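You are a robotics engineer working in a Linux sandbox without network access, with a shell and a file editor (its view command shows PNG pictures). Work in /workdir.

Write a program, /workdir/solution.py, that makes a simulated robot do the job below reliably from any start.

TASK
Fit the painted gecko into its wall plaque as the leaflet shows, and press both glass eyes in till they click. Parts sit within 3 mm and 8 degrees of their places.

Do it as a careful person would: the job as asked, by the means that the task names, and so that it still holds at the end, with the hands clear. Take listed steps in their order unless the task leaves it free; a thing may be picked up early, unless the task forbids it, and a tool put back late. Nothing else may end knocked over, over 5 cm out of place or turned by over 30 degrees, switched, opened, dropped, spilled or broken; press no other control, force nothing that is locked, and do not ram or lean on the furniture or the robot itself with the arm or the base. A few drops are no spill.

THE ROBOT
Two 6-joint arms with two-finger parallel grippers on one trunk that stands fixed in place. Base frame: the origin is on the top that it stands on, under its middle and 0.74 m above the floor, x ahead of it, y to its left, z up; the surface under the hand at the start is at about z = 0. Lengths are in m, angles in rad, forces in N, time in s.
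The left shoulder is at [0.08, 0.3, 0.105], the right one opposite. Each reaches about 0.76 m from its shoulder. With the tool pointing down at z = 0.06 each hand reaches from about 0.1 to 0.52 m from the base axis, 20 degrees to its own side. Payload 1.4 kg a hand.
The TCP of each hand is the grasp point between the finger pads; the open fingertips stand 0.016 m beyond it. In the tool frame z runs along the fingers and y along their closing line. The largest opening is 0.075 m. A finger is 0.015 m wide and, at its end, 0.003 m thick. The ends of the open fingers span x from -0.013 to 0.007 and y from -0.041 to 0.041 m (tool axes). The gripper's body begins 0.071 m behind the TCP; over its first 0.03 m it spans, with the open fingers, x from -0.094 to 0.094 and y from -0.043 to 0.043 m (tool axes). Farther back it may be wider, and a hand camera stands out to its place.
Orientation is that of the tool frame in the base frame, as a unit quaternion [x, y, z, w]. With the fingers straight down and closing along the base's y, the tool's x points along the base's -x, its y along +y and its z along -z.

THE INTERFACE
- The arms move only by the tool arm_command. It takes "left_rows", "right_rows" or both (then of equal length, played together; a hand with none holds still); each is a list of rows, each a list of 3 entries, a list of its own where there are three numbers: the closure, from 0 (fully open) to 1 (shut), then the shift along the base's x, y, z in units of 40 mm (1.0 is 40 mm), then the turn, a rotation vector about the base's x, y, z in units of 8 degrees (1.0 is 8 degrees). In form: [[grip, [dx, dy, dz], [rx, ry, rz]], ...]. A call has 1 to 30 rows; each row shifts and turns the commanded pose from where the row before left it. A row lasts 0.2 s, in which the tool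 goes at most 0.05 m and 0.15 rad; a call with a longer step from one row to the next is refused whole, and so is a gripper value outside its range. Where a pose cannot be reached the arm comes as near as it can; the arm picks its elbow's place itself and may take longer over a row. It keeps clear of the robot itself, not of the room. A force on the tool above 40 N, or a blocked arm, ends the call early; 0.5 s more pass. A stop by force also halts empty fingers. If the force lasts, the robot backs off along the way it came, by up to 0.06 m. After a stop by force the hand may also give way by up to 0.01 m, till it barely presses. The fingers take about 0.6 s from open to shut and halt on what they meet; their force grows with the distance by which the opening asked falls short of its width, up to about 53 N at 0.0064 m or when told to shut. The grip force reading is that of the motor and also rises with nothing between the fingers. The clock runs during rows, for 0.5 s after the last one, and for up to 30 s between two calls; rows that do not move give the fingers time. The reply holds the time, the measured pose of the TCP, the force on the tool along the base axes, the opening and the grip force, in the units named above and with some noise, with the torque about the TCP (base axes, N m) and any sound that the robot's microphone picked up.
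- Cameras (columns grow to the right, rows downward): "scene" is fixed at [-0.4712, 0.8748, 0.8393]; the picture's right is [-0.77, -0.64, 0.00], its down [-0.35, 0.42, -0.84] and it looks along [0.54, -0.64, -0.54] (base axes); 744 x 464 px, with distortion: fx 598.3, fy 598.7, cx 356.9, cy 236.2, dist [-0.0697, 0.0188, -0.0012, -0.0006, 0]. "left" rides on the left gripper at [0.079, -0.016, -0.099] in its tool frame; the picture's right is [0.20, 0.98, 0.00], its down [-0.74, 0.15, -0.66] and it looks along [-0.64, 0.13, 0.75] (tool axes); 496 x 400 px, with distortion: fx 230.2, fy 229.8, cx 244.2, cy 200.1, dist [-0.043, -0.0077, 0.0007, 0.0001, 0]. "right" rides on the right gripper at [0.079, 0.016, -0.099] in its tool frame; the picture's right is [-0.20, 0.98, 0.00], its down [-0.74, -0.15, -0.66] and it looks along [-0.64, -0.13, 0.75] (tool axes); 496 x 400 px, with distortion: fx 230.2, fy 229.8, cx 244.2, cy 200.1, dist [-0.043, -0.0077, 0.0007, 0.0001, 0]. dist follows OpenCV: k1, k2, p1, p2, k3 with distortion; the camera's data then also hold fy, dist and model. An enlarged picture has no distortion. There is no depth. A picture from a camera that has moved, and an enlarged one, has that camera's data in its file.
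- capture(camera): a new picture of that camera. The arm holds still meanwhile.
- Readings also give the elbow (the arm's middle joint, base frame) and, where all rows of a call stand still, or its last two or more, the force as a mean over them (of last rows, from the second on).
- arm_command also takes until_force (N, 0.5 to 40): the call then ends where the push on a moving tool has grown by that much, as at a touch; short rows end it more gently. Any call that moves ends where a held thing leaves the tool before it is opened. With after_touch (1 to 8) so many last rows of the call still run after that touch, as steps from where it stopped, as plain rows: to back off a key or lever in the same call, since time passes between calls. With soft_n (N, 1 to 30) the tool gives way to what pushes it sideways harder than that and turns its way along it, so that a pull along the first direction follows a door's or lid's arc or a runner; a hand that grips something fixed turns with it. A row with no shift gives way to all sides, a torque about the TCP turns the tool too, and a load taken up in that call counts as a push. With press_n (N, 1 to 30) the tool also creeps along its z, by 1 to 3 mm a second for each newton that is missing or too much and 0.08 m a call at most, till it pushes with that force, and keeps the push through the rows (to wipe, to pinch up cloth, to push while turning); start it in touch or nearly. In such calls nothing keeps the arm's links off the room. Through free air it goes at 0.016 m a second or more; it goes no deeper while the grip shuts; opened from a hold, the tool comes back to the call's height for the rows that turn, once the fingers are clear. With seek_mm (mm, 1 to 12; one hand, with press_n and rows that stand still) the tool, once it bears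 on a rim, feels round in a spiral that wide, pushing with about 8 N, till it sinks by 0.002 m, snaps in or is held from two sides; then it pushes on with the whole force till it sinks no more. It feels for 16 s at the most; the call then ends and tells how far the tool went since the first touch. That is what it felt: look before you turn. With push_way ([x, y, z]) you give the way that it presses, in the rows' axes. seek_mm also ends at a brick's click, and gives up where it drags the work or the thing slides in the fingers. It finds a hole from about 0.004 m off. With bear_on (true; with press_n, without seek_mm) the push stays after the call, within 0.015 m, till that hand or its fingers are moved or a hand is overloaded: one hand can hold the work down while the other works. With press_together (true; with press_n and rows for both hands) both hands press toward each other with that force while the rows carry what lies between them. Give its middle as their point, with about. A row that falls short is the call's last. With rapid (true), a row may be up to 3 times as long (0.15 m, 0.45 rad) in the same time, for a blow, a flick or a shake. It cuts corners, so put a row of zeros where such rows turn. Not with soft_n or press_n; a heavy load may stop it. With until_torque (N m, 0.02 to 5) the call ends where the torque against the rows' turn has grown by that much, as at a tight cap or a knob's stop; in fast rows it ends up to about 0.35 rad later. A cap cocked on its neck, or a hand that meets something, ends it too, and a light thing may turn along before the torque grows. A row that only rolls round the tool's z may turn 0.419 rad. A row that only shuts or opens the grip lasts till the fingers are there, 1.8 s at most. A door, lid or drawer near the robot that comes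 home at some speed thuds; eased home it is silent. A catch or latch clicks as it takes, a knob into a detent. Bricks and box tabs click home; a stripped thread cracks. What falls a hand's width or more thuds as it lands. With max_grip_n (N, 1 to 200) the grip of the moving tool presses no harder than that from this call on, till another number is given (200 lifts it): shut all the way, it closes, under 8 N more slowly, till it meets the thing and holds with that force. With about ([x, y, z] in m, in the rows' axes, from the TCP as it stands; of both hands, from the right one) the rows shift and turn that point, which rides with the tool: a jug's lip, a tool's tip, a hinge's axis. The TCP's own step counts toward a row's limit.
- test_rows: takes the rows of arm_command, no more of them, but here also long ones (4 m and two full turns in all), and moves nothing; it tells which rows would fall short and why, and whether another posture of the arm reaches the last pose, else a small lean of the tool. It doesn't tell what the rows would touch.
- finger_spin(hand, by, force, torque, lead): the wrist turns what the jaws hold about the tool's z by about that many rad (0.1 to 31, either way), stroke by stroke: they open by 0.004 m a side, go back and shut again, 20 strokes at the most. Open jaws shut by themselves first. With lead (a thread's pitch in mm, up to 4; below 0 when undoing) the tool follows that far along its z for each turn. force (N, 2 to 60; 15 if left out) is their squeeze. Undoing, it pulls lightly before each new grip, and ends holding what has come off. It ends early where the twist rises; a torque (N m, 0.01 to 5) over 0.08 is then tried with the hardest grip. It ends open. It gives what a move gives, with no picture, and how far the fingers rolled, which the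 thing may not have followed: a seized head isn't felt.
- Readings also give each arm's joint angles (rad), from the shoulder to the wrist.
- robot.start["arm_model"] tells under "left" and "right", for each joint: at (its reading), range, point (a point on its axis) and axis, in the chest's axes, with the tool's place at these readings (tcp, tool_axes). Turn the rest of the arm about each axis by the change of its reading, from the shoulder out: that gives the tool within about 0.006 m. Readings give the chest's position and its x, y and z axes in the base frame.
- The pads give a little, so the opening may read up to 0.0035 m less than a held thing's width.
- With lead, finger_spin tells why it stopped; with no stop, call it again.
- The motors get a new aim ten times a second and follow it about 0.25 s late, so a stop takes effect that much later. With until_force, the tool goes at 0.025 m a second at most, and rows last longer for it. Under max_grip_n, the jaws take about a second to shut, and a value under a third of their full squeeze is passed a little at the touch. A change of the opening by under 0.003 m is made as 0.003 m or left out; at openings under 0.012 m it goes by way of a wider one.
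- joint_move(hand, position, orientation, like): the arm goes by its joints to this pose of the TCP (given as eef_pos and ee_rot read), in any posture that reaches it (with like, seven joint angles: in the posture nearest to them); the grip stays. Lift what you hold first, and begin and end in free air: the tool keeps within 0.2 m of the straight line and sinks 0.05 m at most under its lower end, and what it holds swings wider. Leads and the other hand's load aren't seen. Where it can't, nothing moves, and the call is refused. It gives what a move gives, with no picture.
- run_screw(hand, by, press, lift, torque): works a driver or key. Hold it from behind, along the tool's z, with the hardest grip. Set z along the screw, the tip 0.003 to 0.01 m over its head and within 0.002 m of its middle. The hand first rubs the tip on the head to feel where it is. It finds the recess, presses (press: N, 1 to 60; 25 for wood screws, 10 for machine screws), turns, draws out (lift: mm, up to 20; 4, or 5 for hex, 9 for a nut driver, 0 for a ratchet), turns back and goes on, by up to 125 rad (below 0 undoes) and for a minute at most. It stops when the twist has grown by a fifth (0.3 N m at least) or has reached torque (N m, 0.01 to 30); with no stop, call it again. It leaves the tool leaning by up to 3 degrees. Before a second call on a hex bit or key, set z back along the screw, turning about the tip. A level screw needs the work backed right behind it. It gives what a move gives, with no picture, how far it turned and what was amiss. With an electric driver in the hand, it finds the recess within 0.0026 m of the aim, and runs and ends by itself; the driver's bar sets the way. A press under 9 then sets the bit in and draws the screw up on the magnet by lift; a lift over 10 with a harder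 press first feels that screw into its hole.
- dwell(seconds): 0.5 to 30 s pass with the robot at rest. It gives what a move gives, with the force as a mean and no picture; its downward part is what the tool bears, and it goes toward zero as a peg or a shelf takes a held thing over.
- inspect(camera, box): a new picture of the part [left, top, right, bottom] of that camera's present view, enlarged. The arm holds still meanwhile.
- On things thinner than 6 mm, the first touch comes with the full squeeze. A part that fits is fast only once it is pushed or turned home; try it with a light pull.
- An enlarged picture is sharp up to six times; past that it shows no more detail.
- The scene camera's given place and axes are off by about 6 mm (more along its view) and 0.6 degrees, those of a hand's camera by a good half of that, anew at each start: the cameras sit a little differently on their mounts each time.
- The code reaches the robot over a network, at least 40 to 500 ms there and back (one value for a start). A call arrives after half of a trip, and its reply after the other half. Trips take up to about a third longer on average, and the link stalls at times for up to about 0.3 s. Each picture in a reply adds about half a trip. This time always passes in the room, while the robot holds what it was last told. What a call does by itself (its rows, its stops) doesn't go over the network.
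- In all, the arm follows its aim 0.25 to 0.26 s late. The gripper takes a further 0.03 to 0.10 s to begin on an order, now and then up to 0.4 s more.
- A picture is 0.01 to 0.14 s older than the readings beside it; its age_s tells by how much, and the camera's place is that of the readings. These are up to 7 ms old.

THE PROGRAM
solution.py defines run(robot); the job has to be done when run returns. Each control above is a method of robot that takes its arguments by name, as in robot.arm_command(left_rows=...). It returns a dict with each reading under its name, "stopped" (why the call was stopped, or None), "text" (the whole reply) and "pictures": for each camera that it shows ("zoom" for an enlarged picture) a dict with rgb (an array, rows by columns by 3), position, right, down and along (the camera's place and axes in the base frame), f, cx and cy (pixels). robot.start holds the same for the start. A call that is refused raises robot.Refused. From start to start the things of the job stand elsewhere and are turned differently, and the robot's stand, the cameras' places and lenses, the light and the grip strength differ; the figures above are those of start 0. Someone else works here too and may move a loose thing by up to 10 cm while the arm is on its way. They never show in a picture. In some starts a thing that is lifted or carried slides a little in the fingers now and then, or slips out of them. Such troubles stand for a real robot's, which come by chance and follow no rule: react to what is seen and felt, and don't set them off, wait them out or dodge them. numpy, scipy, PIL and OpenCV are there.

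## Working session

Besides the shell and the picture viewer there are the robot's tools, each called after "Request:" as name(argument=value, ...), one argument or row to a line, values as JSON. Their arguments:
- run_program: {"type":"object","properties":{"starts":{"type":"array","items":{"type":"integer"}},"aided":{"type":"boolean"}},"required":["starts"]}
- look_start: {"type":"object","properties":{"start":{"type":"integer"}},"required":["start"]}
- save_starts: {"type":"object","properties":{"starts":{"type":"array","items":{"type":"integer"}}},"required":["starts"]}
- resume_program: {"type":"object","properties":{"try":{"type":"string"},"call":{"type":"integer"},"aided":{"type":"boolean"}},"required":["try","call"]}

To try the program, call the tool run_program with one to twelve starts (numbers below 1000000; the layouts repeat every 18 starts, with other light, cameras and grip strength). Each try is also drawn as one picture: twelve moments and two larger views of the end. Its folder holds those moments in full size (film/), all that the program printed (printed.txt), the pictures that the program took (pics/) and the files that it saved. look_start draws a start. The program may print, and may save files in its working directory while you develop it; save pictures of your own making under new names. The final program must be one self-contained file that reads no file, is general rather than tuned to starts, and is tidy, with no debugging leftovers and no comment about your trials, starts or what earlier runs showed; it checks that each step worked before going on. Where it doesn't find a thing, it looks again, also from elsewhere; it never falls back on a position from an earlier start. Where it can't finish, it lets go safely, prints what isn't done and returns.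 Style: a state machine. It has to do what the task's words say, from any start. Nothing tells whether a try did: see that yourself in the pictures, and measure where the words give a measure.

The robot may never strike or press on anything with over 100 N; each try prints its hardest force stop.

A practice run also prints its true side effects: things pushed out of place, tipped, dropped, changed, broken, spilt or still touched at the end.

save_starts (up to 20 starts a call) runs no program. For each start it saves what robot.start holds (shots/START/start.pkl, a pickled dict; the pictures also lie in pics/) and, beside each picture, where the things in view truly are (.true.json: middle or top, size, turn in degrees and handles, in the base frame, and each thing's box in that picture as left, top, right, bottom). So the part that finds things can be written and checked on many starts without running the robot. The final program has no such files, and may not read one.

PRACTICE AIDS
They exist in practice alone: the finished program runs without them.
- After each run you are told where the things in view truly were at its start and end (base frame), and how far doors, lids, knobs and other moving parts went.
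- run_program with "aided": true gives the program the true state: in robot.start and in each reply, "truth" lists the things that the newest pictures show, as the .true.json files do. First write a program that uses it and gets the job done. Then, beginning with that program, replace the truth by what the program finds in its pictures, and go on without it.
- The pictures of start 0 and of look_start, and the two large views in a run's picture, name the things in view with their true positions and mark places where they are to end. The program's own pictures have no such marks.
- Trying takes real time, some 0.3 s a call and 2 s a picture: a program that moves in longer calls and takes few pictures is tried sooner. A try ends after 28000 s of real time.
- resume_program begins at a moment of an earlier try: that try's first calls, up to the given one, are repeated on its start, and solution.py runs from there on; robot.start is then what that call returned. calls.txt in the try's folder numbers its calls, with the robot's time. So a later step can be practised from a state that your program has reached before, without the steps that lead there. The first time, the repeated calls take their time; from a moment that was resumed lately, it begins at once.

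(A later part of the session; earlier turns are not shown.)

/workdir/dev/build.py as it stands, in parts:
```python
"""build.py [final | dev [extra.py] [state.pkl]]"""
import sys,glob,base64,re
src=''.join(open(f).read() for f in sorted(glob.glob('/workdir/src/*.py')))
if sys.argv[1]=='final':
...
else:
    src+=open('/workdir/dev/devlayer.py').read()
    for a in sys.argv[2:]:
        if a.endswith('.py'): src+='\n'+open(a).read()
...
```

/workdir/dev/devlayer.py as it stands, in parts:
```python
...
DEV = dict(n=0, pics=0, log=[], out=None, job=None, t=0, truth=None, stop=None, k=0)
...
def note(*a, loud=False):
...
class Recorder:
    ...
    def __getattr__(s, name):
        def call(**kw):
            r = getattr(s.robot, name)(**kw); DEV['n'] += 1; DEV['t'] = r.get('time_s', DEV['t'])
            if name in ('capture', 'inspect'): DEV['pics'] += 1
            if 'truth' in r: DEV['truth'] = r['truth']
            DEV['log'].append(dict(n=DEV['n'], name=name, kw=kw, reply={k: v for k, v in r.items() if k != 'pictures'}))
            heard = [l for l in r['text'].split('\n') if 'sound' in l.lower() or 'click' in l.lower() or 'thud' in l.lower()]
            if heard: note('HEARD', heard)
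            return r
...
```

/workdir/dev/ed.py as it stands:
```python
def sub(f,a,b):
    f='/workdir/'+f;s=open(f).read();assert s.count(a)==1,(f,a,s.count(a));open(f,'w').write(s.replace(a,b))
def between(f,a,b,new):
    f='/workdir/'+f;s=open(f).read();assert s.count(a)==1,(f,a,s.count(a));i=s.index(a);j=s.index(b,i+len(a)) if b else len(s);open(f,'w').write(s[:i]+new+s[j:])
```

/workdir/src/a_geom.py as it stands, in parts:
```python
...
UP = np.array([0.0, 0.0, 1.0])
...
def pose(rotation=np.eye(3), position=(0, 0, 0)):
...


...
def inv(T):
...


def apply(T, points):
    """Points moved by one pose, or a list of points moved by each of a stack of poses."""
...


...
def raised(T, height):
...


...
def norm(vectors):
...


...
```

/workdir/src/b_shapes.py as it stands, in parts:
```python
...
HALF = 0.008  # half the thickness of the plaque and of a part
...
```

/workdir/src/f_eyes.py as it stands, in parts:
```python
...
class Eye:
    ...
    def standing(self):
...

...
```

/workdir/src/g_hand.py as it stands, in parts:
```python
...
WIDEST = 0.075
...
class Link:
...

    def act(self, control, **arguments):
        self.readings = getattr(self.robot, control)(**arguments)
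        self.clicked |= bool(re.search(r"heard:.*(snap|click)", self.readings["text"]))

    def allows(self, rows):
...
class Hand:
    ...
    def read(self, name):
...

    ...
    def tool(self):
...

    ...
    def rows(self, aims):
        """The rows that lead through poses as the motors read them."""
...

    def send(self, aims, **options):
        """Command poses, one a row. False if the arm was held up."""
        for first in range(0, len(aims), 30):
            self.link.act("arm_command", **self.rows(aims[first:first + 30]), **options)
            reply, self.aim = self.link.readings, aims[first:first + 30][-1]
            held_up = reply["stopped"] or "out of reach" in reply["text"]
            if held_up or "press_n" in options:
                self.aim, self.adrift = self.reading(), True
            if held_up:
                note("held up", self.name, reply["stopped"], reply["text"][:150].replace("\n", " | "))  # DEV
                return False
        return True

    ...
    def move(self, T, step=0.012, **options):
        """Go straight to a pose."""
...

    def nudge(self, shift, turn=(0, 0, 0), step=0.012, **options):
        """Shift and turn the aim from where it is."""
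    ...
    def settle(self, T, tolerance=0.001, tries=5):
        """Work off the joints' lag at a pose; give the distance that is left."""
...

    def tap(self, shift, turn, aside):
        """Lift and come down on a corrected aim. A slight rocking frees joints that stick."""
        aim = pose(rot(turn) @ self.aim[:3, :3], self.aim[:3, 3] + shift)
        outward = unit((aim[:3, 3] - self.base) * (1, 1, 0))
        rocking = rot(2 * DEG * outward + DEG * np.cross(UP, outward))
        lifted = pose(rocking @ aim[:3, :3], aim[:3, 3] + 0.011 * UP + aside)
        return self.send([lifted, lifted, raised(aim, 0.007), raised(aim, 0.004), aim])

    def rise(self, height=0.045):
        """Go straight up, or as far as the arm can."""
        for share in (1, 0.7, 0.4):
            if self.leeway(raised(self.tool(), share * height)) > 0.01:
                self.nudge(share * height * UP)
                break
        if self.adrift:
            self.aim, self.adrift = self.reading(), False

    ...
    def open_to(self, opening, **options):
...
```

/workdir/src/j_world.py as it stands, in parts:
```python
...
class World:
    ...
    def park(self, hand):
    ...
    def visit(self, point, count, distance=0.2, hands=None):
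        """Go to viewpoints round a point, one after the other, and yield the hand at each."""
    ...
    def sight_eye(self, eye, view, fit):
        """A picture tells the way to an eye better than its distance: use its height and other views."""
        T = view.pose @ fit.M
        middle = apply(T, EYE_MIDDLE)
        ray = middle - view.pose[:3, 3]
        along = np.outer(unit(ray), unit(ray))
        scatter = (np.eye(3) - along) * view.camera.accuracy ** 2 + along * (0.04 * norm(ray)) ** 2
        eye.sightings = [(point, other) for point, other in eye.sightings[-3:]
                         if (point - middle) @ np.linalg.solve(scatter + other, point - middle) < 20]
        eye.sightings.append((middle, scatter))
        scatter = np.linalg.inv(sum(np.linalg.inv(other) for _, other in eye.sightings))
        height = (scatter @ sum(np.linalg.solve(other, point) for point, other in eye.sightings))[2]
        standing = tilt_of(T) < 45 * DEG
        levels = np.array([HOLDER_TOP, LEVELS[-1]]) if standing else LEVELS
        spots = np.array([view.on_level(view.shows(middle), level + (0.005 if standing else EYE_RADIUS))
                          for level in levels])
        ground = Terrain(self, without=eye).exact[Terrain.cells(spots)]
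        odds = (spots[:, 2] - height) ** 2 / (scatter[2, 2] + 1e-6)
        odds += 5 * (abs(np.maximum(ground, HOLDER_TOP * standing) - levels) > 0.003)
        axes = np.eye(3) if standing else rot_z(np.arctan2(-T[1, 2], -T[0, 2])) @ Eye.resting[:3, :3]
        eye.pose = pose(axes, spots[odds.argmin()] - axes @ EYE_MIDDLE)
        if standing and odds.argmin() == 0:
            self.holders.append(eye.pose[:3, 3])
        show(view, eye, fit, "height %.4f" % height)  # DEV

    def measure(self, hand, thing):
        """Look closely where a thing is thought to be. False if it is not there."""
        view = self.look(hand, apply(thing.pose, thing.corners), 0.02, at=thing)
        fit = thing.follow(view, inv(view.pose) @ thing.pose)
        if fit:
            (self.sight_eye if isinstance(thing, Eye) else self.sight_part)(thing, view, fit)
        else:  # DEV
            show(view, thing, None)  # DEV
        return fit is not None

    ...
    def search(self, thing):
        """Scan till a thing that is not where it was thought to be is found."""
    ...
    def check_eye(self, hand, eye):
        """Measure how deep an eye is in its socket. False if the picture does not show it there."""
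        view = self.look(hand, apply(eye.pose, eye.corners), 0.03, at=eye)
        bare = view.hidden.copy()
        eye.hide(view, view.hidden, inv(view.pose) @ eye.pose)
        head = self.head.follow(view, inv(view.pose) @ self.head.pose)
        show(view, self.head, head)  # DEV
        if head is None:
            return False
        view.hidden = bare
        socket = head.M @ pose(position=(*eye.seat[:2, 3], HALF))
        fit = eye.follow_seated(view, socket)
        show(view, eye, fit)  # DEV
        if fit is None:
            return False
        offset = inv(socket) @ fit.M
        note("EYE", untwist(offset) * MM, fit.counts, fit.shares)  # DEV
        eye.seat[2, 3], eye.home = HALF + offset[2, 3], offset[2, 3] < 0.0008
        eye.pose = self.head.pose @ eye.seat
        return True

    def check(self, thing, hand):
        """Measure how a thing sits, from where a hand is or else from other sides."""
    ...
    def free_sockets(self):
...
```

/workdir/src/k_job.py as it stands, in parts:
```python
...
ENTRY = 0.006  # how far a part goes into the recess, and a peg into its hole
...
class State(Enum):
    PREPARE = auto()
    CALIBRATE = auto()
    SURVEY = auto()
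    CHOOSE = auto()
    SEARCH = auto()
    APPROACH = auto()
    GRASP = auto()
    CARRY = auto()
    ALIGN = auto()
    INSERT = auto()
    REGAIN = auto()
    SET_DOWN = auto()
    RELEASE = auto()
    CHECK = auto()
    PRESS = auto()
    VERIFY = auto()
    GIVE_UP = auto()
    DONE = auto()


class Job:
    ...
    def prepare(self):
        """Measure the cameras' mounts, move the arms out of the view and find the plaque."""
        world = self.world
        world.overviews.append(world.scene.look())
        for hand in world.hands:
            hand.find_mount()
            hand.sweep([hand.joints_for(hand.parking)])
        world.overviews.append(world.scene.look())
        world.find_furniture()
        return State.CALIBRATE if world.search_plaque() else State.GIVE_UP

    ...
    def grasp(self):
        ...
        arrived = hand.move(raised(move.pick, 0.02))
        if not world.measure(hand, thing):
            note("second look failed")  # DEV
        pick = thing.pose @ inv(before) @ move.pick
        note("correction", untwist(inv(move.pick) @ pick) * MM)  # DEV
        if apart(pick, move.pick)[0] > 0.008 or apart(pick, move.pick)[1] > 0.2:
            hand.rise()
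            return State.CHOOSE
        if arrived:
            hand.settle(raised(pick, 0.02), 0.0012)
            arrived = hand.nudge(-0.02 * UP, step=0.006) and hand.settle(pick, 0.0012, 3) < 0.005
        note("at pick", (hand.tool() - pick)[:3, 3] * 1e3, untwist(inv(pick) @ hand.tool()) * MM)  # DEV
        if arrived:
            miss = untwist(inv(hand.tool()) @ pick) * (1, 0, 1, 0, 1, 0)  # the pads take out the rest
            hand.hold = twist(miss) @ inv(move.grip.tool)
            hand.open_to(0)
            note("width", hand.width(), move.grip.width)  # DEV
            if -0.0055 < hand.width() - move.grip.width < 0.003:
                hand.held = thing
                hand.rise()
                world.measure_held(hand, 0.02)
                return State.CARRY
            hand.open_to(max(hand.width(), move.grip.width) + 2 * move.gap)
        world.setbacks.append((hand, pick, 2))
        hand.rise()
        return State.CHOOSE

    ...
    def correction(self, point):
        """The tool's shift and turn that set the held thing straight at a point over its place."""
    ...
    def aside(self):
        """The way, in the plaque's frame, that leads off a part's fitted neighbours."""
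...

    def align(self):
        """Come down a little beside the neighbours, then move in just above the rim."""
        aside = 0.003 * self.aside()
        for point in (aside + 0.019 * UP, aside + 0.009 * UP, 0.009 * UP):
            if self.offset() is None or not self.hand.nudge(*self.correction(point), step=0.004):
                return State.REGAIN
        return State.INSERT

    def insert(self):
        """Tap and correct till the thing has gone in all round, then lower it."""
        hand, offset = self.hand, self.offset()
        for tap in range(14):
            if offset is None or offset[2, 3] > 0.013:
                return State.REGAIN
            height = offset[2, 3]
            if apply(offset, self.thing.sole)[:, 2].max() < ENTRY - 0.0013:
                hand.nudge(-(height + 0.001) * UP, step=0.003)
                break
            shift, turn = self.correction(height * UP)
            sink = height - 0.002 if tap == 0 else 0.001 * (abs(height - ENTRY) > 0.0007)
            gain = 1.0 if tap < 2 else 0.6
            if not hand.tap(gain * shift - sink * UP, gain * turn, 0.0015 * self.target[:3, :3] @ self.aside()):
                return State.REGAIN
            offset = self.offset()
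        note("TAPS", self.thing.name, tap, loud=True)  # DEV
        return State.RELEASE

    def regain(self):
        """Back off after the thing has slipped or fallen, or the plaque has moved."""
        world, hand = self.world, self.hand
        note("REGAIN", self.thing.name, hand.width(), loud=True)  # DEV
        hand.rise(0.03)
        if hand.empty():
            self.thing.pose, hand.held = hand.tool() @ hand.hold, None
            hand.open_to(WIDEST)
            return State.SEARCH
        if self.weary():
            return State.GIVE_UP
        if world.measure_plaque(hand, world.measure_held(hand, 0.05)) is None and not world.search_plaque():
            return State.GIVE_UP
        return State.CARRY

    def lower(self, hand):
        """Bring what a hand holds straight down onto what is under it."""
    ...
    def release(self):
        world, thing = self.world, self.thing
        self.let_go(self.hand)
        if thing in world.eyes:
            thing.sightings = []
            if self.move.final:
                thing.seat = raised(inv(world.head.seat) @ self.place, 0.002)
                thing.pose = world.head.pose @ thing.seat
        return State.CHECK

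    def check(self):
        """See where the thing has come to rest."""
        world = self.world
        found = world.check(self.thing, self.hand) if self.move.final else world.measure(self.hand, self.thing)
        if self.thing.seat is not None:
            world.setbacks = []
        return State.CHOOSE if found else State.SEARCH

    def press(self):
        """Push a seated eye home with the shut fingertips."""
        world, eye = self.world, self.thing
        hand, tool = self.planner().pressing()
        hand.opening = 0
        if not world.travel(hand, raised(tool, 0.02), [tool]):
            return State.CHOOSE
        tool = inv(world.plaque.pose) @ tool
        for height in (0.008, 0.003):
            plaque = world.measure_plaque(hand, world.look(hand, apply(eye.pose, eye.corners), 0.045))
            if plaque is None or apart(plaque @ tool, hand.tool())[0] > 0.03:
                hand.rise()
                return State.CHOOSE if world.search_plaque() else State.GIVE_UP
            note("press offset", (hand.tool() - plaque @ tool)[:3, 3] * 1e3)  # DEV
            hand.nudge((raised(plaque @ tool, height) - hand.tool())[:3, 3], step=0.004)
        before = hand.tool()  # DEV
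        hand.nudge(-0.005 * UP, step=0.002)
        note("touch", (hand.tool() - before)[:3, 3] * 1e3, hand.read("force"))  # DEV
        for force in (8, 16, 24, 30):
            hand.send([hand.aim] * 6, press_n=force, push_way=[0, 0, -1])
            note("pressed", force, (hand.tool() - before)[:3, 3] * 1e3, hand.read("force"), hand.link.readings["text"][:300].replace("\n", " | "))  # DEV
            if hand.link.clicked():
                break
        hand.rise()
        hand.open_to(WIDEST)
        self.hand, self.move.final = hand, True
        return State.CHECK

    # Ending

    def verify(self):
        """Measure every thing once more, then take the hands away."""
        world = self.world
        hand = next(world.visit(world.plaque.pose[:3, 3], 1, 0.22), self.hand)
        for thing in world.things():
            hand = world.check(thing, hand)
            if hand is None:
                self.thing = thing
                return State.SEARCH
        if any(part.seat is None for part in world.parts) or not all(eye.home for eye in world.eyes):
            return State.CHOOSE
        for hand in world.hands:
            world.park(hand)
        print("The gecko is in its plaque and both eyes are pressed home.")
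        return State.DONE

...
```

```bash
cd /workdir; cat src/h_room.py; sed -n 1,167p src/d_parts.py
```

```text
# --------------------------------------------------------------------------------------
# The room above the table, and ways through it
# --------------------------------------------------------------------------------------

MAP_CORNER, MAP_SIZE, MAP_CELL = np.array([-0.3, -0.95]), np.array([1200, 1900]), 0.001
FIXTURES = [(rectangle(0.06, 0.6) + (0.03, 0), 0.12), (0.05 * circle(16), 1.0),  # the robot's own
            (0.055 * circle(16) + (0.06, 0.3), 0.17), (0.055 * circle(16) + (0.06, -0.3), 0.17)]
HOVER = 0.045  # how far over a thing's place a hand arrives and leaves


class Terrain:
    """Maps of heights: the bare ground, everything on it, and that with a safety margin."""

    def __init__(self, world, without=None):
        self.exact = np.zeros(MAP_SIZE[::-1], np.float32)
        for board in world.boards:
            self.block(board, BOARD_OUTLINE, BOARD)
        if world.plaque.pose is not None:
            self.block(world.plaque.pose, PLAQUE_OUTLINE, 2 * HALF)
            self.block(world.plaque.pose, RECESS, BOARD)
        self.ground = self.exact.copy()
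        for point in world.suspects:
            self.block(pose(position=point), 0.03 * circle(16), 0.035)
        for thing in world.things():
            if thing is not without and thing.pose is not None:
                cloud = apply(thing.pose, thing.cloud)
                np.maximum.at(self.exact, self.cells(cloud), cloud[:, 2])
        if world.leaflet is not None:
            for z in np.arange(0, LEAFLET_HEIGHT, 0.005):
                depth = LEAFLET_DEPTH - z * LEAFLET_LEAN
                outline = rectangle(depth, LEAFLET_WIDTH + 0.02) + (LEAFLET_DEPTH - depth / 2, 0)
                self.block(world.leaflet, outline, z + 0.005)
        for outline, height in FIXTURES:
            self.block(pose(), outline, height)
        self.exact = cv2.dilate(self.exact, np.ones((3, 3), np.uint8))
        self.wide = cv2.dilate(self.exact, np.ones((21, 21), np.uint8))

    def block(self, T, outline, height):
        corners = (apply(T, at_height(outline, 0))[:, :2] - MAP_CORNER) / MAP_CELL
        cv2.fillPoly(self.exact, [np.rint(corners).astype(np.int32)], float(height))

    @staticmethod
    def cells(points):
        index = np.clip((points[..., :2] - MAP_CORNER) / MAP_CELL + 0.5, 0, MAP_SIZE - 1).astype(np.int32)
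        return index[..., 1], index[..., 0]

    def headroom(self, heights, tools, points):
        """How far points that ride with the tool stay over a map, for each of the tool's poses."""
        placed = apply(tools, points)
        return (placed[..., 2] - heights[self.cells(placed)]).min(-1)

    def routes(self, hand, goal):
        """Yield lists of joint angles to sweep through so that hand and load keep clear."""
        points = np.r_[finger_points(hand.width())[::3], HOUSING, hand.load()]
        start, shares = hand.joints(), np.linspace(0, 1, 50)

        def clear(first, last):
            room = self.headroom(self.wide, hand.true_pose(np.linspace(first, last, len(shares))), points)
            needed = np.full(len(shares), 0.015)
            if first is start:
                needed = np.minimum(needed, room[0] - 0.002 + 0.05 * shares)
            if last is goal:
                needed = np.minimum(needed, room[-1] - 0.002 + 0.05 * shares[::-1])
            return (room >= needed).all()

        if clear(start, goal):
            yield [goal]
        random = np.random.default_rng(0)
        vias = np.linspace(start, goal, 300) + random.normal(0, 1, (300, 6)) * random.uniform(0.05, 0.5, (300, 1))
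        vias = vias[hand.leeway(hand.true_pose(vias)) > 0.03]
        vias = vias[((vias > JOINT_LOW) & (vias < JOINT_HIGH)).all(1)]
        vias = vias[np.argsort(norm(vias - (start + goal) / 2))]
        outward = [via for via in vias if clear(start, via)]
        inward = [via for via in vias if clear(via, goal)]
        while outward and inward:
            pairs = sorted(itertools.product(outward[:25], inward[:25]), key=lambda pair: norm(pair[0] - pair[1]))
            yield from itertools.islice(([first, last, goal] for first, last in pairs if clear(first, last)), 1)
            outward, inward = outward[10:], inward[10:]

    def viewpoints(self, hand, point, distance, room=0.02):
        """The tool's poses from which its camera sees a point aslant, over the fingers."""
        axes = (yaws(24)[:, None, :3, :3] @ DOWN @ rot_y(np.array([0, -12, -24, -36]) * DEG)).reshape(-1, 3, 3)
        spot = hand.mount[:3, 3] + distance * unit(np.array([-0.47, 0, 1]))
        tools = pose(axes, point - axes @ spot)
        points = np.r_[finger_points(WIDEST)[::3], HOUSING]
        margins = at_height(room * circle(8), 0)[:, None]
        clear = self.headroom(self.wide, shifted(tools, margins), points).min(0) > room
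        return tools[clear & (hand.leeway(tools) > 0.06)]


def spread_out(hand, tools, count):
    """Of the tool's poses the nearest to the present one, then those that differ most."""
    joints = hand.joints_for(tools)
    chosen = [norm(joints - hand.joints()).argmin()] if len(tools) else []
    while len(chosen) < min(count, len(tools)):
        chosen.append(norm(joints[:, None] - joints[chosen]).min(1).argmax())
    return list(tools[chosen])


# --------------------------------------------------------------------------------------
# The gecko's parts: recognised by their painted dots, measured by dots and outline
# --------------------------------------------------------------------------------------

GREEN = 0.02  # from here on View.green is the gecko's paint


def upright_edges(points, normals, z, *measuring):
    normals = at_height(normals, 0)
    return Edges(at_height(points, z), np.cross(UP, normals), normals, *measuring)


def triangles(points, neighbours, reach):
    """Counter-clockwise triples of points near each other that do not lie on a line."""
    distances = norm(points[:, None] - points)
    found = set()
    for i, row in enumerate(distances):
        near = [j for j in np.argsort(row)[1:neighbours + 1] if row[j] < reach]
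        found.update(tuple(sorted((i, j, k))) for j, k in itertools.combinations(near, 2))
    triples = np.array(sorted(found), int).reshape(-1, 3)
    areas = np.linalg.det(points[triples[:, 1:]] - points[triples[:, :1]])
    triples[areas < 0] = triples[areas < 0, ::-1]
    return triples[abs(areas) > 3e-5]


def painted_dots(view):
    """The pixels of the yellow and orange spots that have green paint, or its glare, round them."""
    paint = (view.green > GREEN) & (view.hidden == 0)
    if paint.sum() < 30:
        return np.zeros((0, 2))
    spots = view.on_level(np.argwhere(paint)[::7, ::-1], 0.02) - view.pose[:3, 3]
    scale = view.focal[0] / np.percentile(spots @ view.pose[:3, 2], 10)
    size = int(np.clip(0.005 * scale, 3, 30)) * 2 + 1
    disc = cv2.getStructuringElement(cv2.MORPH_ELLIPSE, (size, size))
    paint = (view.green > 0.3 * GREEN) & (cv2.dilate(paint.astype(np.uint8), disc, iterations=2) > 0)
    pixels = []
    for image in (view.warm - view.leaf, -2000 * np.clip(view.green, -GREEN, 0.6 * GREEN)):
        bright = cv2.morphologyEx(image, cv2.MORPH_TOPHAT, disc)
        local = cv2.dilate(bright, np.ones((size // 2 | 1,) * 2, np.uint8))
        labels, _ = ndimage.label((bright > np.maximum(14, 0.5 * local)) & (view.hidden == 0))
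        for label, box in enumerate(ndimage.find_objects(labels), 1):
            box = tuple(slice(max(span.start - 3, 0), span.stop + 3) for span in box)
            spot = labels[box] == label
            if spot.sum() < max(3, (0.001 * scale) ** 2) or not paint[box].any():
                continue
            ring = ndimage.binary_dilation(spot, iterations=3) & ~ndimage.binary_dilation(spot)
            if paint[box][ring].mean() > 0.6 and paint[box][spot].mean() < 0.7:
                pixel = np.add(ndimage.center_of_mass(bright[box] * spot), (box[0].start, box[1].start))[::-1]
                if all(norm(pixel - other) > 0.002 * scale for other in pixels):
                    pixels.append(pixel)
    return np.array(pixels).reshape(-1, 2)


class Part:
    """One piece of the gecko; pose is where it was last seen, seat where it lies in the plaque."""

    resting = pose(position=HALF * UP)

    def __init__(self, name):
        place, self.outline, dots = map(millimetres, SHAPES[name])
        self.name, self.pose, self.seat = name, None, None
        self.place = pose(position=(*place[0], BOARD))
        self.dots, self.radii = dots[:, :2], dots[:, 2]
        self.rim, self.outward = along_outline(self.outline, 0.0015)
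        self.radius = norm(self.outline).max()
        self.sole = at_height(self.outline, 0)
        self.corners = np.r_[at_height(self.outline, HALF), at_height(self.outline, -HALF)]
        self.cloud = np.vstack([at_height(filled(self.outline, 0.0015), z) for z in (HALF, -HALF)]
                               + [at_height(self.rim, z) for z in np.linspace(-HALF, HALF, 11)])
        self.rings = (self.dots[:, None] + self.radii[:, None, None] * circle(12)).reshape(-1, 2)
        self.inward = np.tile(-circle(12), (len(dots), 1))
        triples = triangles(self.dots, 7, 0.06)
        self.triples = np.vstack([np.roll(triples, k, 1) for k in range(3)])

    def alike(self):
        return self.pose[None]

    def hide(self, view, mask, M):
        view.fill_prism(mask, M, self.outline, -HALF, HALF)

    def skyline(self, view, M):
        """Which points of the top's outline have nothing green behind them."""
        own = view.others.copy()
        self.hide(view, own, M)
        beyond = self.rim + self.outward * max(0.0012, 2.5 * M[2, 3] / view.focal[0])
        away = ((inv(M)[:2, 3] - self.rim) * self.outward).sum(1) < 0
        return away & view.open_at(view.pixels(apply(M, at_height(beyond, HALF))), own)

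    def edges(self, view, M):
        sky = self.skyline(view, M)
        return [upright_edges(self.rings, self.inward, HALF, view.red, 14, 0.3),
                upright_edges(self.rim[sky], -self.outward[sky], HALF - 0.0004, view.leaf, 12, 0.7)]

    def best_of(self, view, poses):
        """Of many similar poses, the one whose paint and dots match the picture best."""
        inside = (self.rim - 0.0015 * self.outward)[::2]
        inside = inside[(norm(inside[:, None] - self.dots) > self.radii + 0.001).all(1)]
        outside = (self.rim + 0.002 * self.outward)[self.skyline(view, poses[len(poses) // 2])][::2]
        weights = np.r_[np.ones(len(inside)), -np.ones(len(outside)), np.full(len(self.dots), -6)]
        image = blur(np.clip(view.green / GREEN - 0.8, -1, 1), 0.0004 * view.focal[0] / poses[0, 2, 3])
        probes = at_height(np.r_[inside, outside, self.dots], HALF)
        return poses[score_poses(view, image, poses, probes, weights).argmax()]

    def refine(self, view, M, spread=(0.01,) * 3 + (0.3,) * 3):
        """The fit from a close guess, or None unless dots and outline, or many dots, agree."""
        fit = fit_edges(view, lambda M: self.edges(view, M), M, (0.002, 0.0015, 0.001, 0.0007), M, spread)
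        dots, outline = fit.shares
        both = fit.counts[0] >= 20 and fit.counts[1] >= 10 and dots > 0.7 and outline > 0.55
        return fit if both or fit.counts[0] >= 44 and dots > 0.92 else None

    def follow(self, view, M, reach=0.006):
        """The fit from a guess that may be off by some millimetres and degrees."""
        poses = slid_poses(M, reach, 0.001, np.arange(-9, 10, 3) * DEG)
        return self.refine(view, self.best_of(view, poses)) or self.recognise(view, painted_dots(view))

    def follow_held(self, view, M):
        return self.follow(view, M, 0.004)

    def matches(self, view, spots):
        """Likely pairings of the dots with spots on a level, from triangles that fit rigidly."""
        seen = triangles(spots, 4, 0.05)
        if not len(seen):
            return
        own = np.linalg.inv(self.dots[self.triples[:, 1:]] - self.dots[self.triples[:, :1]])
        maps = own[:, None] @ (spots[seen[:, 1:]] - spots[seen[:, :1]])
        rays = unit(at_height(spots[seen[:, 0]], 0.02) - view.pose[:3, 3])[:, :2]
        metric = maps @ (np.eye(2) - rays[:, :, None] * rays[:, None]) @ maps.swapaxes(-1, -2)
        least, most = np.moveaxis(np.sqrt(abs(np.linalg.eigvalsh(metric))), -1, 0)
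        i, j = np.nonzero((abs(most - 1) < 0.2) & (least > 0.25))
        if not len(i):
            return
        offsets = self.dots - self.dots[self.triples[i, :1]]
        misses, nearest = KDTree(spots).query(offsets @ maps[i, j] + spots[seen[j, :1]])
        merit = np.maximum(1 - (misses / (0.0015 + 0.04 * norm(offsets))) ** 2, 0)
        tried = set()
        for k in np.argsort(0.5 * abs(most[i, j] - 1) - merit.sum(1))[:40]:
            paired = np.flatnonzero(merit[k] > 0)
            key = (*paired, *nearest[k, paired])
            if len(paired) >= max(3, min(len(self.dots) // 2 + 1, 7)) and key not in tried:
                tried.add(key)
                yield paired, nearest[k, paired]

    def recognise(self, view, pixels):
        """Find the part anywhere in the picture by the pattern of the dots at these pixels."""
        if len(pixels) < 3:
            return None
        rays = view.rays(pixels)
        ideal = rays[:, :2] / rays[:, 2:]
        paint = np.clip(view.green / GREEN - 0.8, -1, 1)
        inside = at_height(self.rim - 0.002 * self.outward, HALF)
        guesses = []
        for own, seen in itertools.islice(self.matches(view, view.on_level(pixels, 0.02)[:, :2]), 12):
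            lens = (at_height(self.dots[own], 0), ideal[seen], np.eye(3), None)
            if len(own) == 3:
                _, turns, shifts = cv2.solveP3P(*lens, flags=cv2.SOLVEPNP_AP3P)
            else:
                _, turns, shifts, _ = cv2.solvePnPGeneric(*lens, flags=cv2.SOLVEPNP_IPPE)
            for turn, shift in zip(turns, shifts):
                M = twist(np.r_[shift.ravel(), turn.ravel()]) @ pose(position=-HALF * UP)
                if np.isfinite(M).all() and -0.04 < (view.pose @ M)[2, 3] < 0.12:
                    covered = score_poses(view, paint, M[None], inside, np.ones(len(inside)))[0]
                    guesses.append((len(own) / len(self.dots) + covered / len(inside), M))
        guesses.sort(key=lambda guess: -guess[0])
        fits = [self.refine(view, M) for merit, M in guesses[:4] if merit > 0.8]
        return max(filter(None, fits), key=lambda fit: sum(fit.shares), default=None)
```

```bash
cd /workdir; cat > /tmp/e7.py <<'EOF'
import sys; sys.path.insert(0,'/workdir/dev')
from ed import *
J='src/k_job.py'
sub(J,"    INSERT = auto()\n","    INSERT = auto()\n    FEEL = auto()\n")
between(J,"        if arrived:\n            hand.settle(raised(pick, 0.02), 0.0012)","        note(\"at pick\"",'''        short = 0.01 if thing in world.eyes and not thing.standing() else 0
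        if arrived:
            hand.settle(raised(pick, 0.02), 0.0012)
            arrived = hand.nudge((short - 0.02) * UP, step=0.006) and hand.settle(raised(pick, short), 0.0012, 3) < 0.005
        if arrived and short:  # a lying eye is so low that the fingertips feel for the ground under it
            hand.press(3, rows=8)
            note("ground", (hand.tool() - pick)[:3, 3] * 1e3, hand.read("force"), loud=True)  # DEV
            pick = raised(pick, hand.tool()[2, 3] - pick[2, 3] + 0.001)
''')
sub(J,"                hand.held = thing\n","                hand.held, hand.link.clicked = thing, False\n")
between(J,"    def align(self):","    def regain(self):",'''    def align(self):
        """Come down a little beside the neighbours, to just above the rim."""
        for height in (0.019, 0.0095):
            if self.offset() is None or not self.hand.tap(*self.correction(0.003 * self.aside() + height * UP)):
                return State.REGAIN
        return State.INSERT

    def insert(self):
        """Tap and correct till the thing has gone in all round, then lower it."""
        hand, is_eye = self.hand, self.thing in self.world.eyes
        for tap in itertools.count():
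            offset = self.offset()
            if offset is None or offset[2, 3] > 0.013:
                return State.REGAIN
            height = offset[2, 3]
            entered = apply(offset, self.thing.sole)[:, 2].max() < ENTRY - 0.0013
            if entered or tap == (3 if is_eye else 14):
                break
            shift, turn = self.correction(height * UP)
            sink = height - 0.002 if tap == 0 else 0.001 * (abs(height - ENTRY) > 0.0007)
            gain = 1.0 if tap < 2 else 0.6
            if not hand.tap(gain * shift - sink * UP, gain * turn, 0.0015 * self.target[:3, :3] @ self.aside()):
                return State.REGAIN
        note("TAPS", self.thing.name, hand.name, tap, loud=True)  # DEV
        if is_eye:
            return State.FEEL
        if entered:
            hand.nudge(-(height + 0.001) * UP, step=0.003)
        return State.RELEASE

    def feel(self):
        """Push an eye's peg into its socket; if it stands on the rim, feel round for the hole."""
        hand = self.hand
        for options in ({}, {"seek_mm": 4}):
            hand.press(6, **options)
            note("FEEL", options, hand.read("force"), hand.link.readings["text"][:300].replace("\\n", " | "))  # DEV
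            offset = self.offset()
            if offset is None:
                break
            if offset[2, 3] < 0.0038:
                note("FELT", options, offset[2, 3], loud=True)  # DEV
                return State.RELEASE
        self.world.setbacks.append((hand, hand.tool(), 1))
        return State.REGAIN

''')
sub(J,'''                thing.seat = raised(inv(world.head.seat) @ self.place, 0.002)
                thing.pose = world.head.pose @ thing.seat
''','''                world.seat_eye(thing, (inv(world.head.seat) @ self.place)[:3, 3])
                thing.home = self.hand.link.clicked
''')
sub(J,"        return State.CHOOSE if found else State.SEARCH\n\n    def press","        return State.CHOOSE if found or self.hand.link.clicked else State.SEARCH\n\n    def press")
between(J,"        for force in (8, 16, 24, 30):","    # Ending",'''        hand.link.clicked = False
        for force in (8, 16, 24, 30):
            hand.press(force)
            note("pressed", force, (hand.tool() - before)[:3, 3] * 1e3, hand.read("force"), hand.link.clicked, loud=hand.link.clicked or force == 30)  # DEV
            if hand.link.clicked:
                break
        hand.rise()
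        hand.open_to(WIDEST)
        if not hand.link.clicked and not world.check(eye, hand):
            return State.SEARCH
        eye.home = hand.link.clicked or eye.seat[2, 3] < HALF + 0.0007
        return State.CHOOSE

''')
between(J,"        \"\"\"Measure every thing once more","        for hand in world.hands:\n            world.park(hand)\n        print(",'''        """Measure every part once more, then take the hands away."""
        world = self.world
        hand = next(world.visit(world.plaque.pose[:3, 3], 1, 0.22), self.hand)
        for part in world.parts:
            hand = world.check(part, hand)
            if hand is None:
                self.thing = part
                return State.SEARCH
        if any(part.seat is None for part in world.parts):
            return State.CHOOSE
''')
H='src/g_hand.py'
sub(H,'''        self.readings = getattr(self.robot, control)(**arguments)
        self.clicked |= bool(re.search(r"heard:.*(snap|click)", self.readings["text"]))
''','''        """Make a move. False if it is refused."""
        try:
            self.readings = self.robot.arm_command(**arguments)
        except self.robot.Refused as refusal:  # DEV
            note("REFUSED", refusal, loud=True)  # DEV
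            return False  # DEV
        except self.robot.Refused:
            return False
        self.clicked |= bool(re.search(r"heard:.*(snap|click)", self.readings["text"]))
        return True
''')
sub(H,"    def act(self, control, **arguments):","    def act(self, **arguments):")
sub(H,'''            self.link.act("arm_command", **self.rows(aims[first:first + 30]), **options)
''','''            if not self.link.act(**self.rows(aims[first:first + 30]), **options):
                return False
''')
sub(H,"    def tap(self, shift, turn, aside):","    def tap(self, shift, turn, aside=0):")
sub(H,"    def rise(self, height=0.045):",'''    def press(self, force, rows=6, **options):
        """Creep straight down till the tool pushes with a force."""
        self.send([self.aim] * rows, press_n=force, push_way=[0, 0, -1], **options)

    def rise(self, height=0.045):''')
W='src/j_world.py'
sub(W,'''            self.holders.append(eye.pose[:3, 3])
''','''            self.holders.append(eye.pose[:3, 3])
        for socket in self.free_sockets() if standing and self.head.seat is not None else ():
            if norm((apply(self.head.pose, socket) - eye.pose[:3, 3])[:2]) < 0.004:
                self.seat_eye(eye, socket)
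''')
sub(W,"    def measure(self, hand, thing):",'''    def seat_eye(self, eye, socket):
        eye.seat = pose(position=socket + 0.0014 * UP)
        eye.pose = self.head.pose @ eye.seat

    def measure(self, hand, thing):''')
sub(W,"        eye.seat[2, 3], eye.home = HALF + offset[2, 3], offset[2, 3] < 0.0008\n","        eye.seat[2, 3] = HALF + offset[2, 3]\n")
sub('dev/devlayer.py',"if 'sound' in l.lower() or 'click' in l.lower() or 'thud' in l.lower()]","if 'heard' in l.lower()]")
sub('dev/devlayer.py',"note('HEARD', heard)","note('HEARD', heard, loud=True)")
EOF
python3 /tmp/e7.py; grep -n "SOCKETS" src/b_shapes.py; grep -n "link.act\|\.act(" src/*.py; echo "DEV['stop']=lambda job: DEV['n']>1500" > dev/x_cap.py; python3 dev/build.py dev dev/x_cap.py; ls runs | tail -3; df -h /workdir | tail -1
```

```text
118:SOCKETS = millimetres("0.42,11.95,8 0.24,-8.98,8")  # the eyes' holes, in the head's frame
src/g_hand.py:253:            if not self.link.act(**self.rows(aims[first:first + 30]), **options):
2389 lines 118224 bytes
010_start6
011_start1
011_start6
/dev/vda        252G  1.9G   80G   3% /
```

Request:
run_program(
  starts=[1,2],
  aided=true,
)

```text
start 1: the program ran to its end; ended at 571 s after 539 calls; force stops 0; side effects: none; picture: runs/012_start1/film.png
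truly, at the start (base frame, m): gecko plaque middle [0.32, 0.0, 0.008], turned -90.0 degrees; gecko body middle [0.305, 0.388, 0.018], turned 85.0 degrees; gecko head middle [0.175, -0.194, 0.016], turned -43.0 degrees; thick tail piece middle [0.174, -0.418, 0.008], turned -8.0 degrees; curled tail piece middle [0.162, 0.198, 0.014], turned 155.0 degrees; right front leg middle [0.358, -0.377, 0.018], turned -157.0 degrees; left front leg middle [0.335, 0.254, 0.018], turned -105.0 degrees; right hind leg middle [0.2, 0.305, 0.018], turned -136.0 degrees; left hind leg middle [0.303, -0.256, 0.018], turned -60.0 degrees; glass eye middle [0.41, 0.275, 0.021], turned -90.0 degrees; glass eye middle [0.189, 0.43, 0.006], turned -39.0 degrees; left gecko board middle [0.31, 0.295, 0.009], turned -90.0 degrees; right gecko board middle [0.31, -0.295, 0.005], turned -90.0 degrees; gecko leaflet middle [0.572, -0.023, 0.133], turned -91.0 degrees
truly, at the end (base frame, m): gecko plaque middle [0.32, 0.0, 0.008], turned -90.0 degrees; gecko body middle [0.319, 0.03, 0.018], turned -90.0 degrees; gecko head middle [0.326, 0.112, 0.018], turned -92.0 degrees; thick tail piece middle [0.323, -0.066, 0.018], turned -90.0 degrees; curled tail piece middle [0.284, -0.098, 0.018], turned -90.0 degrees; right front leg middle [0.366, 0.067, 0.018], turned -90.0 degrees; left front leg middle [0.278, 0.087, 0.018], turned -90.0 degrees; right hind leg middle [0.368, -0.011, 0.018], turned -90.0 degrees; left hind leg middle [0.279, -0.02, 0.018], turned -90.0 degrees; glass eye middle [0.41, 0.275, 0.021], turned -90.0 degrees; glass eye middle [0.317, 0.112, 0.03], turned -168.0 degrees; left gecko board middle [0.31, 0.295, 0.009], turned -90.0 degrees; right gecko board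 middle [0.31, -0.295, 0.005], turned -90.0 degrees
90 t102 TAPS body left 1
120 t134 TAPS head left 1
171 t199 TAPS thick tail right 1
221 t256 TAPS curled tail right 1
249 t292 TAPS left front leg left 1
283 t330 TAPS right front leg right 2
312 t360 TAPS left hind leg right 1
364 t414 TAPS right hind leg left 2
380 t436 ground [0.12 -0.01 2.31] [-1.30 -0.30 4.20]
391 t449 REGAIN eye 0.0115
401 t456 REGAIN eye 0.0115
411 t464 REGAIN eye 0.0115
421 t471 REGAIN eye 0.0115
431 t478 REGAIN eye 0.0115
441 t486 REGAIN eye 0.0115
451 t493 REGAIN eye 0.0115
463 t502 TAPS eye left 1
466 t505 REGAIN eye 0.0106
476 t513 REGAIN eye 0.0115
486 t521 REGAIN eye 0.0115
496 t528 REGAIN eye 0.0115
507 t538 TAPS eye left 1
510 t540 REGAIN eye 0.0109
520 t549 REGAIN eye 0.0115
530 t556 REGAIN eye 0.0115
Stopped. Not fitted: eye, eye
539 t571 end: calls 539 pics 195 real 631 attempts [1 1 2 2 1 1 1 2 0 15]

start 2: the program ran to its end; ended at 572 s after 529 calls; force stops 0; side effects: none; picture: runs/012_start2/film.png
truly, at the start (base frame, m): gecko plaque middle [0.379, -0.045, 0.008], turned -92.0 degrees; gecko body middle [0.266, 0.23, 0.018], turned -143.0 degrees; gecko head middle [0.45, -0.364, 0.018], turned 112.0 degrees; thick tail piece middle [0.333, -0.434, 0.018], turned 106.0 degrees; curled tail piece middle [0.285, 0.375, 0.008], turned 158.0 degrees; right front leg middle [0.532, -0.343, 0.008], turned -159.0 degrees; left front leg middle [0.385, 0.204, 0.018], turned -105.0 degrees; right hind leg middle [0.528, 0.298, 0.008], turned 32.0 degrees; left hind leg middle [0.353, -0.306, 0.018], turned -60.0 degrees; glass eye middle [0.46, 0.225, 0.021], turned -90.0 degrees; glass eye middle [0.515, 0.455, 0.006], turned -99.0 degrees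; left gecko board middle [0.36, 0.245, 0.009], turned -90.0 degrees; right gecko board middle [0.36, -0.345, 0.005], turned -90.0 degrees; gecko leaflet middle [0.623, -0.022, 0.133], turned -92.0 degrees
truly, at the end (base frame, m): gecko plaque middle [0.379, -0.045, 0.008], turned -92.0 degrees; gecko body middle [0.379, -0.014, 0.018], turned -92.0 degrees; gecko head middle [0.389, 0.067, 0.018], turned -92.0 degrees; thick tail piece middle [0.381, -0.11, 0.018], turned -92.0 degrees; curled tail piece middle [0.339, -0.141, 0.018], turned -92.0 degrees; right front leg middle [0.428, 0.022, 0.018], turned -92.0 degrees; left front leg middle [0.341, 0.044, 0.018], turned -92.0 degrees; right hind leg middle [0.427, -0.057, 0.018], turned -92.0 degrees; left hind leg middle [0.338, -0.062, 0.018], turned -92.0 degrees; glass eye middle [0.46, 0.225, 0.021], turned -90.0 degrees; glass eye middle [0.357, 0.069, 0.025], turned 84.0 degrees; right gecko board middle [0.36, -0.345, 0.005], turned -90.0 degrees
89 t94 TAPS body right 1
116 t127 TAPS head right 2
141 t157 TAPS thick tail right 1
196 t226 TAPS curled tail right 2
224 t260 TAPS left front leg left 1
257 t299 TAPS right front leg right 2
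285 t327 TAPS left hind leg right 2
321 t369 TAPS right hind leg left 3
434 t478 ground [0.39 0.46 1.57] [1.20 0.00 3.20]
460 t510 ground [0.32 -0.10 0.78] [-1.40 -0.30 3.60]
469 t520 REGAIN eye 0.0112
479 t528 REGAIN eye 0.0112
487 t533 REGAIN eye 0.0112
497 t540 REGAIN eye 0.0112
507 t547 REGAIN eye 0.0112
519 t556 REGAIN eye 0.0112
Stopped. Not fitted: eye, eye
529 t572 end: calls 529 pics 182 real 585 attempts [1 1 1 2 1 1 1 1 0 15]
```

```bash
cd /workdir; awk '$1>=368 && $1<=412' runs/012_start1/log.txt | cut -c1-210; echo; awk '$1>=451 && $1<=467' runs/012_start1/log.txt | cut -c1-210
```

```text
369 t421 == CHECK right hind leg
370 t421   saw 109 right hind leg [1.00 0.98]  [0.3706 -0.0003 0.0195] yaw -88.1 tilt 0.2 [72 62]
370 t421   saw 109 plaque [1.00 1.00]  [0.3215 0.0086 0.0093] yaw -87.7 tilt 0.4 [4 3 146]
370 t421 SEAT right hind leg [0.59 -0.02 -0.10 -0.24 -0.00 -0.42]
370 t421 == CHOOSE right hind leg
370 t421 == APPROACH eye
370 t421 plan eye left final c0.6 lean37 w12 gap7
371 t421 go left [0.1812 0.4290 0.0619] 1
373 t427   saw 110 eye [1.00 0.00] height 0.0097 [0.1753 0.4279 0.0109] yaw -36.7 tilt 91.5 [60 0 21]
373 t427 plan eye left final c0.4 lean37 w12 gap7
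373 t427 == GRASP eye
375 t429   saw 111 eye [1.00 0.00] height 0.0098 [0.1753 0.4277 0.0105] yaw -39.7 tilt 83.5 [61 0 20]
375 t429 correction [0.47 -0.11 0.36 -0.76 -0.00 1.01]
380 t436 ground [0.12 -0.01 2.31] [-1.30 -0.30 4.20]
380 t436 at pick [0.12 -0.01 -1.00] [-0.52 -0.06 0.86 0.18 0.12 -0.22]
381 t437 width 0.0115 0.0120
383 t439   saw 112 eye [0.95 0.00]  [0.1747 0.4265 0.0461] yaw -37.6 tilt 87.8 [20 0 22]
383 t439 hold change [0.07 -0.04 -0.92 -0.03 -0.03 0.00]
383 t439 == CARRY eye
383 t439 onward left final c0.2 lean0 w12 gap0
384 t439 go left [0.3267 0.1181 0.0698] 3
385 t445 == ALIGN eye
386 t445   saw 113 eye [0.89 0.00]  [0.3341 0.1210 0.0576] yaw -167.6 tilt 1.0 [18 0 22]
386 t445 hold change [-0.02 0.01 0.27 -0.39 0.08 -0.00]
386 t445   saw 113 plaque [1.00 1.00]  [0.3177 0.0092 0.0085] yaw -88.6 tilt 0.1 [5 4 0]
386 t445 offset [-0.18 -0.36 31.20 -0.91 -0.38 0.94] F [1.10 -1.20 0.70] lag [1.74 -0.80 -1.35]
388 t447   saw 114 eye [0.84 0.00]  [0.3358 0.1202 0.0481] yaw -168.7 tilt 1.2 [19 0 22]
388 t447 hold change [0.00 0.03 0.00 -0.07 0.07 -0.00]
388 t447   saw 114 plaque [1.00 1.00]  [0.3184 0.0102 0.0075] yaw -88.5 tilt 0.4 [2 3 47]
388 t447 offset [-1.28 1.49 22.11 0.64 0.72 -0.19] F [-0.30 -0.50 0.80] lag [0.26 -0.45 -4.12]
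389 t449 == INSERT eye
390 t449   saw 115 eye [0.89 0.00]  [0.3350 0.1211 0.0362] yaw -168.3 tilt 0.2 [19 0 22]
390 t449 hold change [0.00 0.03 0.03 0.13 0.07 -0.00]
390 t449   MISS 115 plaque NONE 
391 t449   MISS 116 plaque NONE 
391 t449 == REGAIN eye
391 t449 REGAIN eye 0.0115
393 t451   saw 117 eye [0.82 0.00]  [0.3346 0.1227 0.0598] yaw -168.3 tilt 0.4 [17 0 22]
393 t451 hold change [0.00 -0.03 0.01 0.01 0.05 -0.00]
393 t451   saw 117 plaque [1.00 1.00]  [0.3184 0.0101 0.0075] yaw -88.6 tilt 0.4 [2 3 53]
393 t451 == CARRY eye
393 t451 onward left final c0.2 lean0 w12 gap0
394 t451 go left [0.3253 0.1196 0.0695] 1
395 t452 == ALIGN eye
396 t452   saw 118 eye [0.84 0.00]  [0.3350 0.1221 0.0581] yaw -168.7 tilt 0.6 [19 0 22]
396 t452 hold change [0.01 0.01 -0.07 -0.35 0.08 -0.00]
396 t452   saw 118 plaque [1.00 1.00]  [0.3185 0.0101 0.0083] yaw -88.7 tilt 0.1 [4 4 0]
396 t452 offset [-0.25 -0.60 32.00 -0.70 0.18 -0.05] F [-0.40 -1.70 1.20] lag [-0.34 -0.72 -2.14]
398 t454   saw 119 eye [0.89 0.00]  [0.3347 0.1213 0.0477] yaw -168.5 tilt 0.6 [19 0 22]
398 t454 hold change [0.00 -0.01 0.03 0.13 0.07 -0.00]
398 t454   saw 119 plaque [1.00 1.00]  [0.3183 0.0105 0.0073] yaw -88.5 tilt 0.4 [2 3 44]
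398 t454 offset [-0.49 0.45 21.70 0.85 -0.03 -0.06] F [-0.30 -0.60 1.90] lag [-0.15 -0.43 -4.71]
399 t456 == INSERT eye
400 t456   saw 120 eye [0.95 0.00]  [0.3341 0.1229 0.0351] yaw -168.6 tilt 0.5 [19 0 22]
400 t456 hold change [-0.00 0.01 0.03 0.10 0.06 -0.00]
400 t456   MISS 120 plaque NONE 
401 t456   MISS 121 plaque NONE 
401 t456 == REGAIN eye
401 t456 REGAIN eye 0.0115
403 t458   saw 122 eye [0.88 0.00]  [0.3332 0.1232 0.0592] yaw -168.6 tilt 1.0 [16 0 22]
403 t458 hold change [0.00 -0.02 0.00 -0.08 0.05 -0.00]
403 t458   saw 122 plaque [0.00 0.00]  [0.3176 0.0097 0.0077] yaw -88.7 tilt 0.5 [0 0 57]
403 t458 == CARRY eye
403 t458 onward left final c0.2 lean0 w12 gap0
404 t458 go left [0.3247 0.1192 0.0696] 1
405 t460 == ALIGN eye
406 t460   saw 123 eye [0.89 0.00]  [0.3336 0.1213 0.0582] yaw -168.8 tilt 0.4 [19 0 22]
406 t460 hold change [0.01 0.02 -0.07 -0.27 0.07 -0.00]
406 t460   saw 123 plaque [1.00 1.00]  [0.3184 0.0099 0.0082] yaw -88.5 tilt 0.0 [5 4 0]
406 t460 offset [0.86 -0.20 32.04 -0.32 0.18 -0.31] F [0.4000 -0.3000 0.4000] lag [0.38 -0.41 -2.28]
408 t462   saw 124 eye [0.89 0.00]  [0.3358 0.1226 0.0468] yaw -168.3 tilt 0.2 [19 0 22]
408 t462 hold change [-0.00 -0.01 0.05 0.19 0.05 -0.00]
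408 t462   saw 124 plaque [1.00 1.00]  [0.3183 0.0106 0.0072] yaw -88.6 tilt 0.4 [3 4 41]
408 t462 offset [-1.54 -0.67 20.91 0.44 -0.10 0.28] F [0.50 -0.40 1.10] lag [-0.99 -1.52 -3.79]
409 t464 == INSERT eye
410 t464   saw 125 eye [0.89 0.00]  [0.3342 0.1208 0.0355] yaw -168.6 tilt 0.3 [19 0 22]
410 t464 hold change [-0.00 0.02 0.03 0.19 0.05 -0.00]
410 t464   MISS 125 plaque NONE 
411 t464   MISS 126 plaque NONE 
411 t464 == REGAIN eye
411 t464 REGAIN eye 0.0115

451 t493   MISS 146 plaque NONE 
451 t493 == REGAIN eye
451 t493 REGAIN eye 0.0115
453 t495   saw 147 eye [0.94 0.00]  [0.3325 0.1231 0.0598] yaw -168.6 tilt 0.4 [17 0 22]
453 t495 hold change [-0.00 -0.04 0.01 0.09 0.00 -0.00]
453 t495   saw 147 plaque [0.00 1.00]  [0.3181 0.0096 0.0077] yaw -88.6 tilt 0.5 [0 1 55]
453 t495 == CARRY eye
453 t495 onward left final c0.2 lean0 w12 gap0
454 t495 go left [0.3253 0.1191 0.0697] 1
455 t497 == ALIGN eye
456 t497   saw 148 eye [0.89 0.00]  [0.3338 0.1221 0.0584] yaw -168.6 tilt 0.4 [19 0 22]
456 t497 hold change [0.01 0.06 -0.06 -0.44 0.03 -0.00]
456 t497   saw 148 plaque [1.00 1.00]  [0.3182 0.0102 0.0078] yaw -88.6 tilt 0.0 [5 4 0]
456 t497 offset [0.50 -0.63 32.60 -0.31 0.26 0.02] F [-1.00 -0.30 1.20] lag [0.52 -1.33 -2.49]
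458 t498   saw 149 eye [0.89 0.00]  [0.3350 0.1208 0.0460] yaw -168.7 tilt 0.2 [19 0 22]
458 t498 hold change [-0.00 0.00 0.04 -0.09 0.02 -0.00]
458 t498   saw 149 plaque [1.00 1.00]  [0.3185 0.0104 0.0074] yaw -88.4 tilt 0.5 [4 4 53]
458 t498 offset [-0.68 0.83 19.86 0.08 -0.27 -0.33] F [-0.20 -0.20 2.00] lag [-0.02 -0.36 -3.56]
459 t500 == INSERT eye
460 t500   saw 150 eye [0.89 0.00]  [0.3343 0.1215 0.0358] yaw -168.3 tilt 0.5 [19 0 22]
460 t500 hold change [-0.00 -0.01 0.02 0.18 0.01 -0.00]
460 t500   MISS 150 plaque NONE 
461 t500   saw 151 plaque [0.50 0.00]  [0.3185 0.0098 0.0069] yaw -87.8 tilt 0.5 [2 0 214]
461 t500 offset [-0.98 -0.15 10.06 0.17 0.46 -0.54] F [0.30 -1.30 0.90] lag [-0.05 0.00 -3.56]
463 t502   saw 152 eye [0.88 0.00]  [0.3337 0.1220 0.0291] yaw -168.0 tilt 0.2 [17 0 22]
463 t502 hold change [0.00 -0.19 -0.01 0.16 -0.02 -0.00]
463 t502   saw 152 plaque [1.00 1.00]  [0.3193 0.0107 0.0072] yaw -87.9 tilt 0.5 [2 3 52]
463 t502 offset [0.38 -0.08 2.84 0.35 -0.22 -0.14] F [-0.80 -1.50 3.70] lag [-0.44 -0.65 -4.84]
463 t502 TAPS eye left 1
463 t502 == FEEL eye
464 t505 FEEL {} [-3.20 0.20 8.20] time_s: 504.6 | left_eef_pos: [0.3275, 0.1026, 0.0478] | left_ee_rot: [-0.072, 0.897, 0.031, 0.435] | left_force: [-3.2, 0.2, 8.2] | left_mean force: [-3.19, -0.28, 7.3] | lef
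465 t505   saw 153 eye [0.93 0.00]  [0.3343 0.1219 0.0287] yaw -168.1 tilt 0.6 [15 0 22]
465 t505 hold change [0.00 0.21 -0.02 0.07 -0.02 -0.00]
465 t505   MISS 153 plaque NONE 
466 t505   MISS 154 plaque NONE 
466 t505 == REGAIN eye
466 t505 REGAIN eye 0.0106
```

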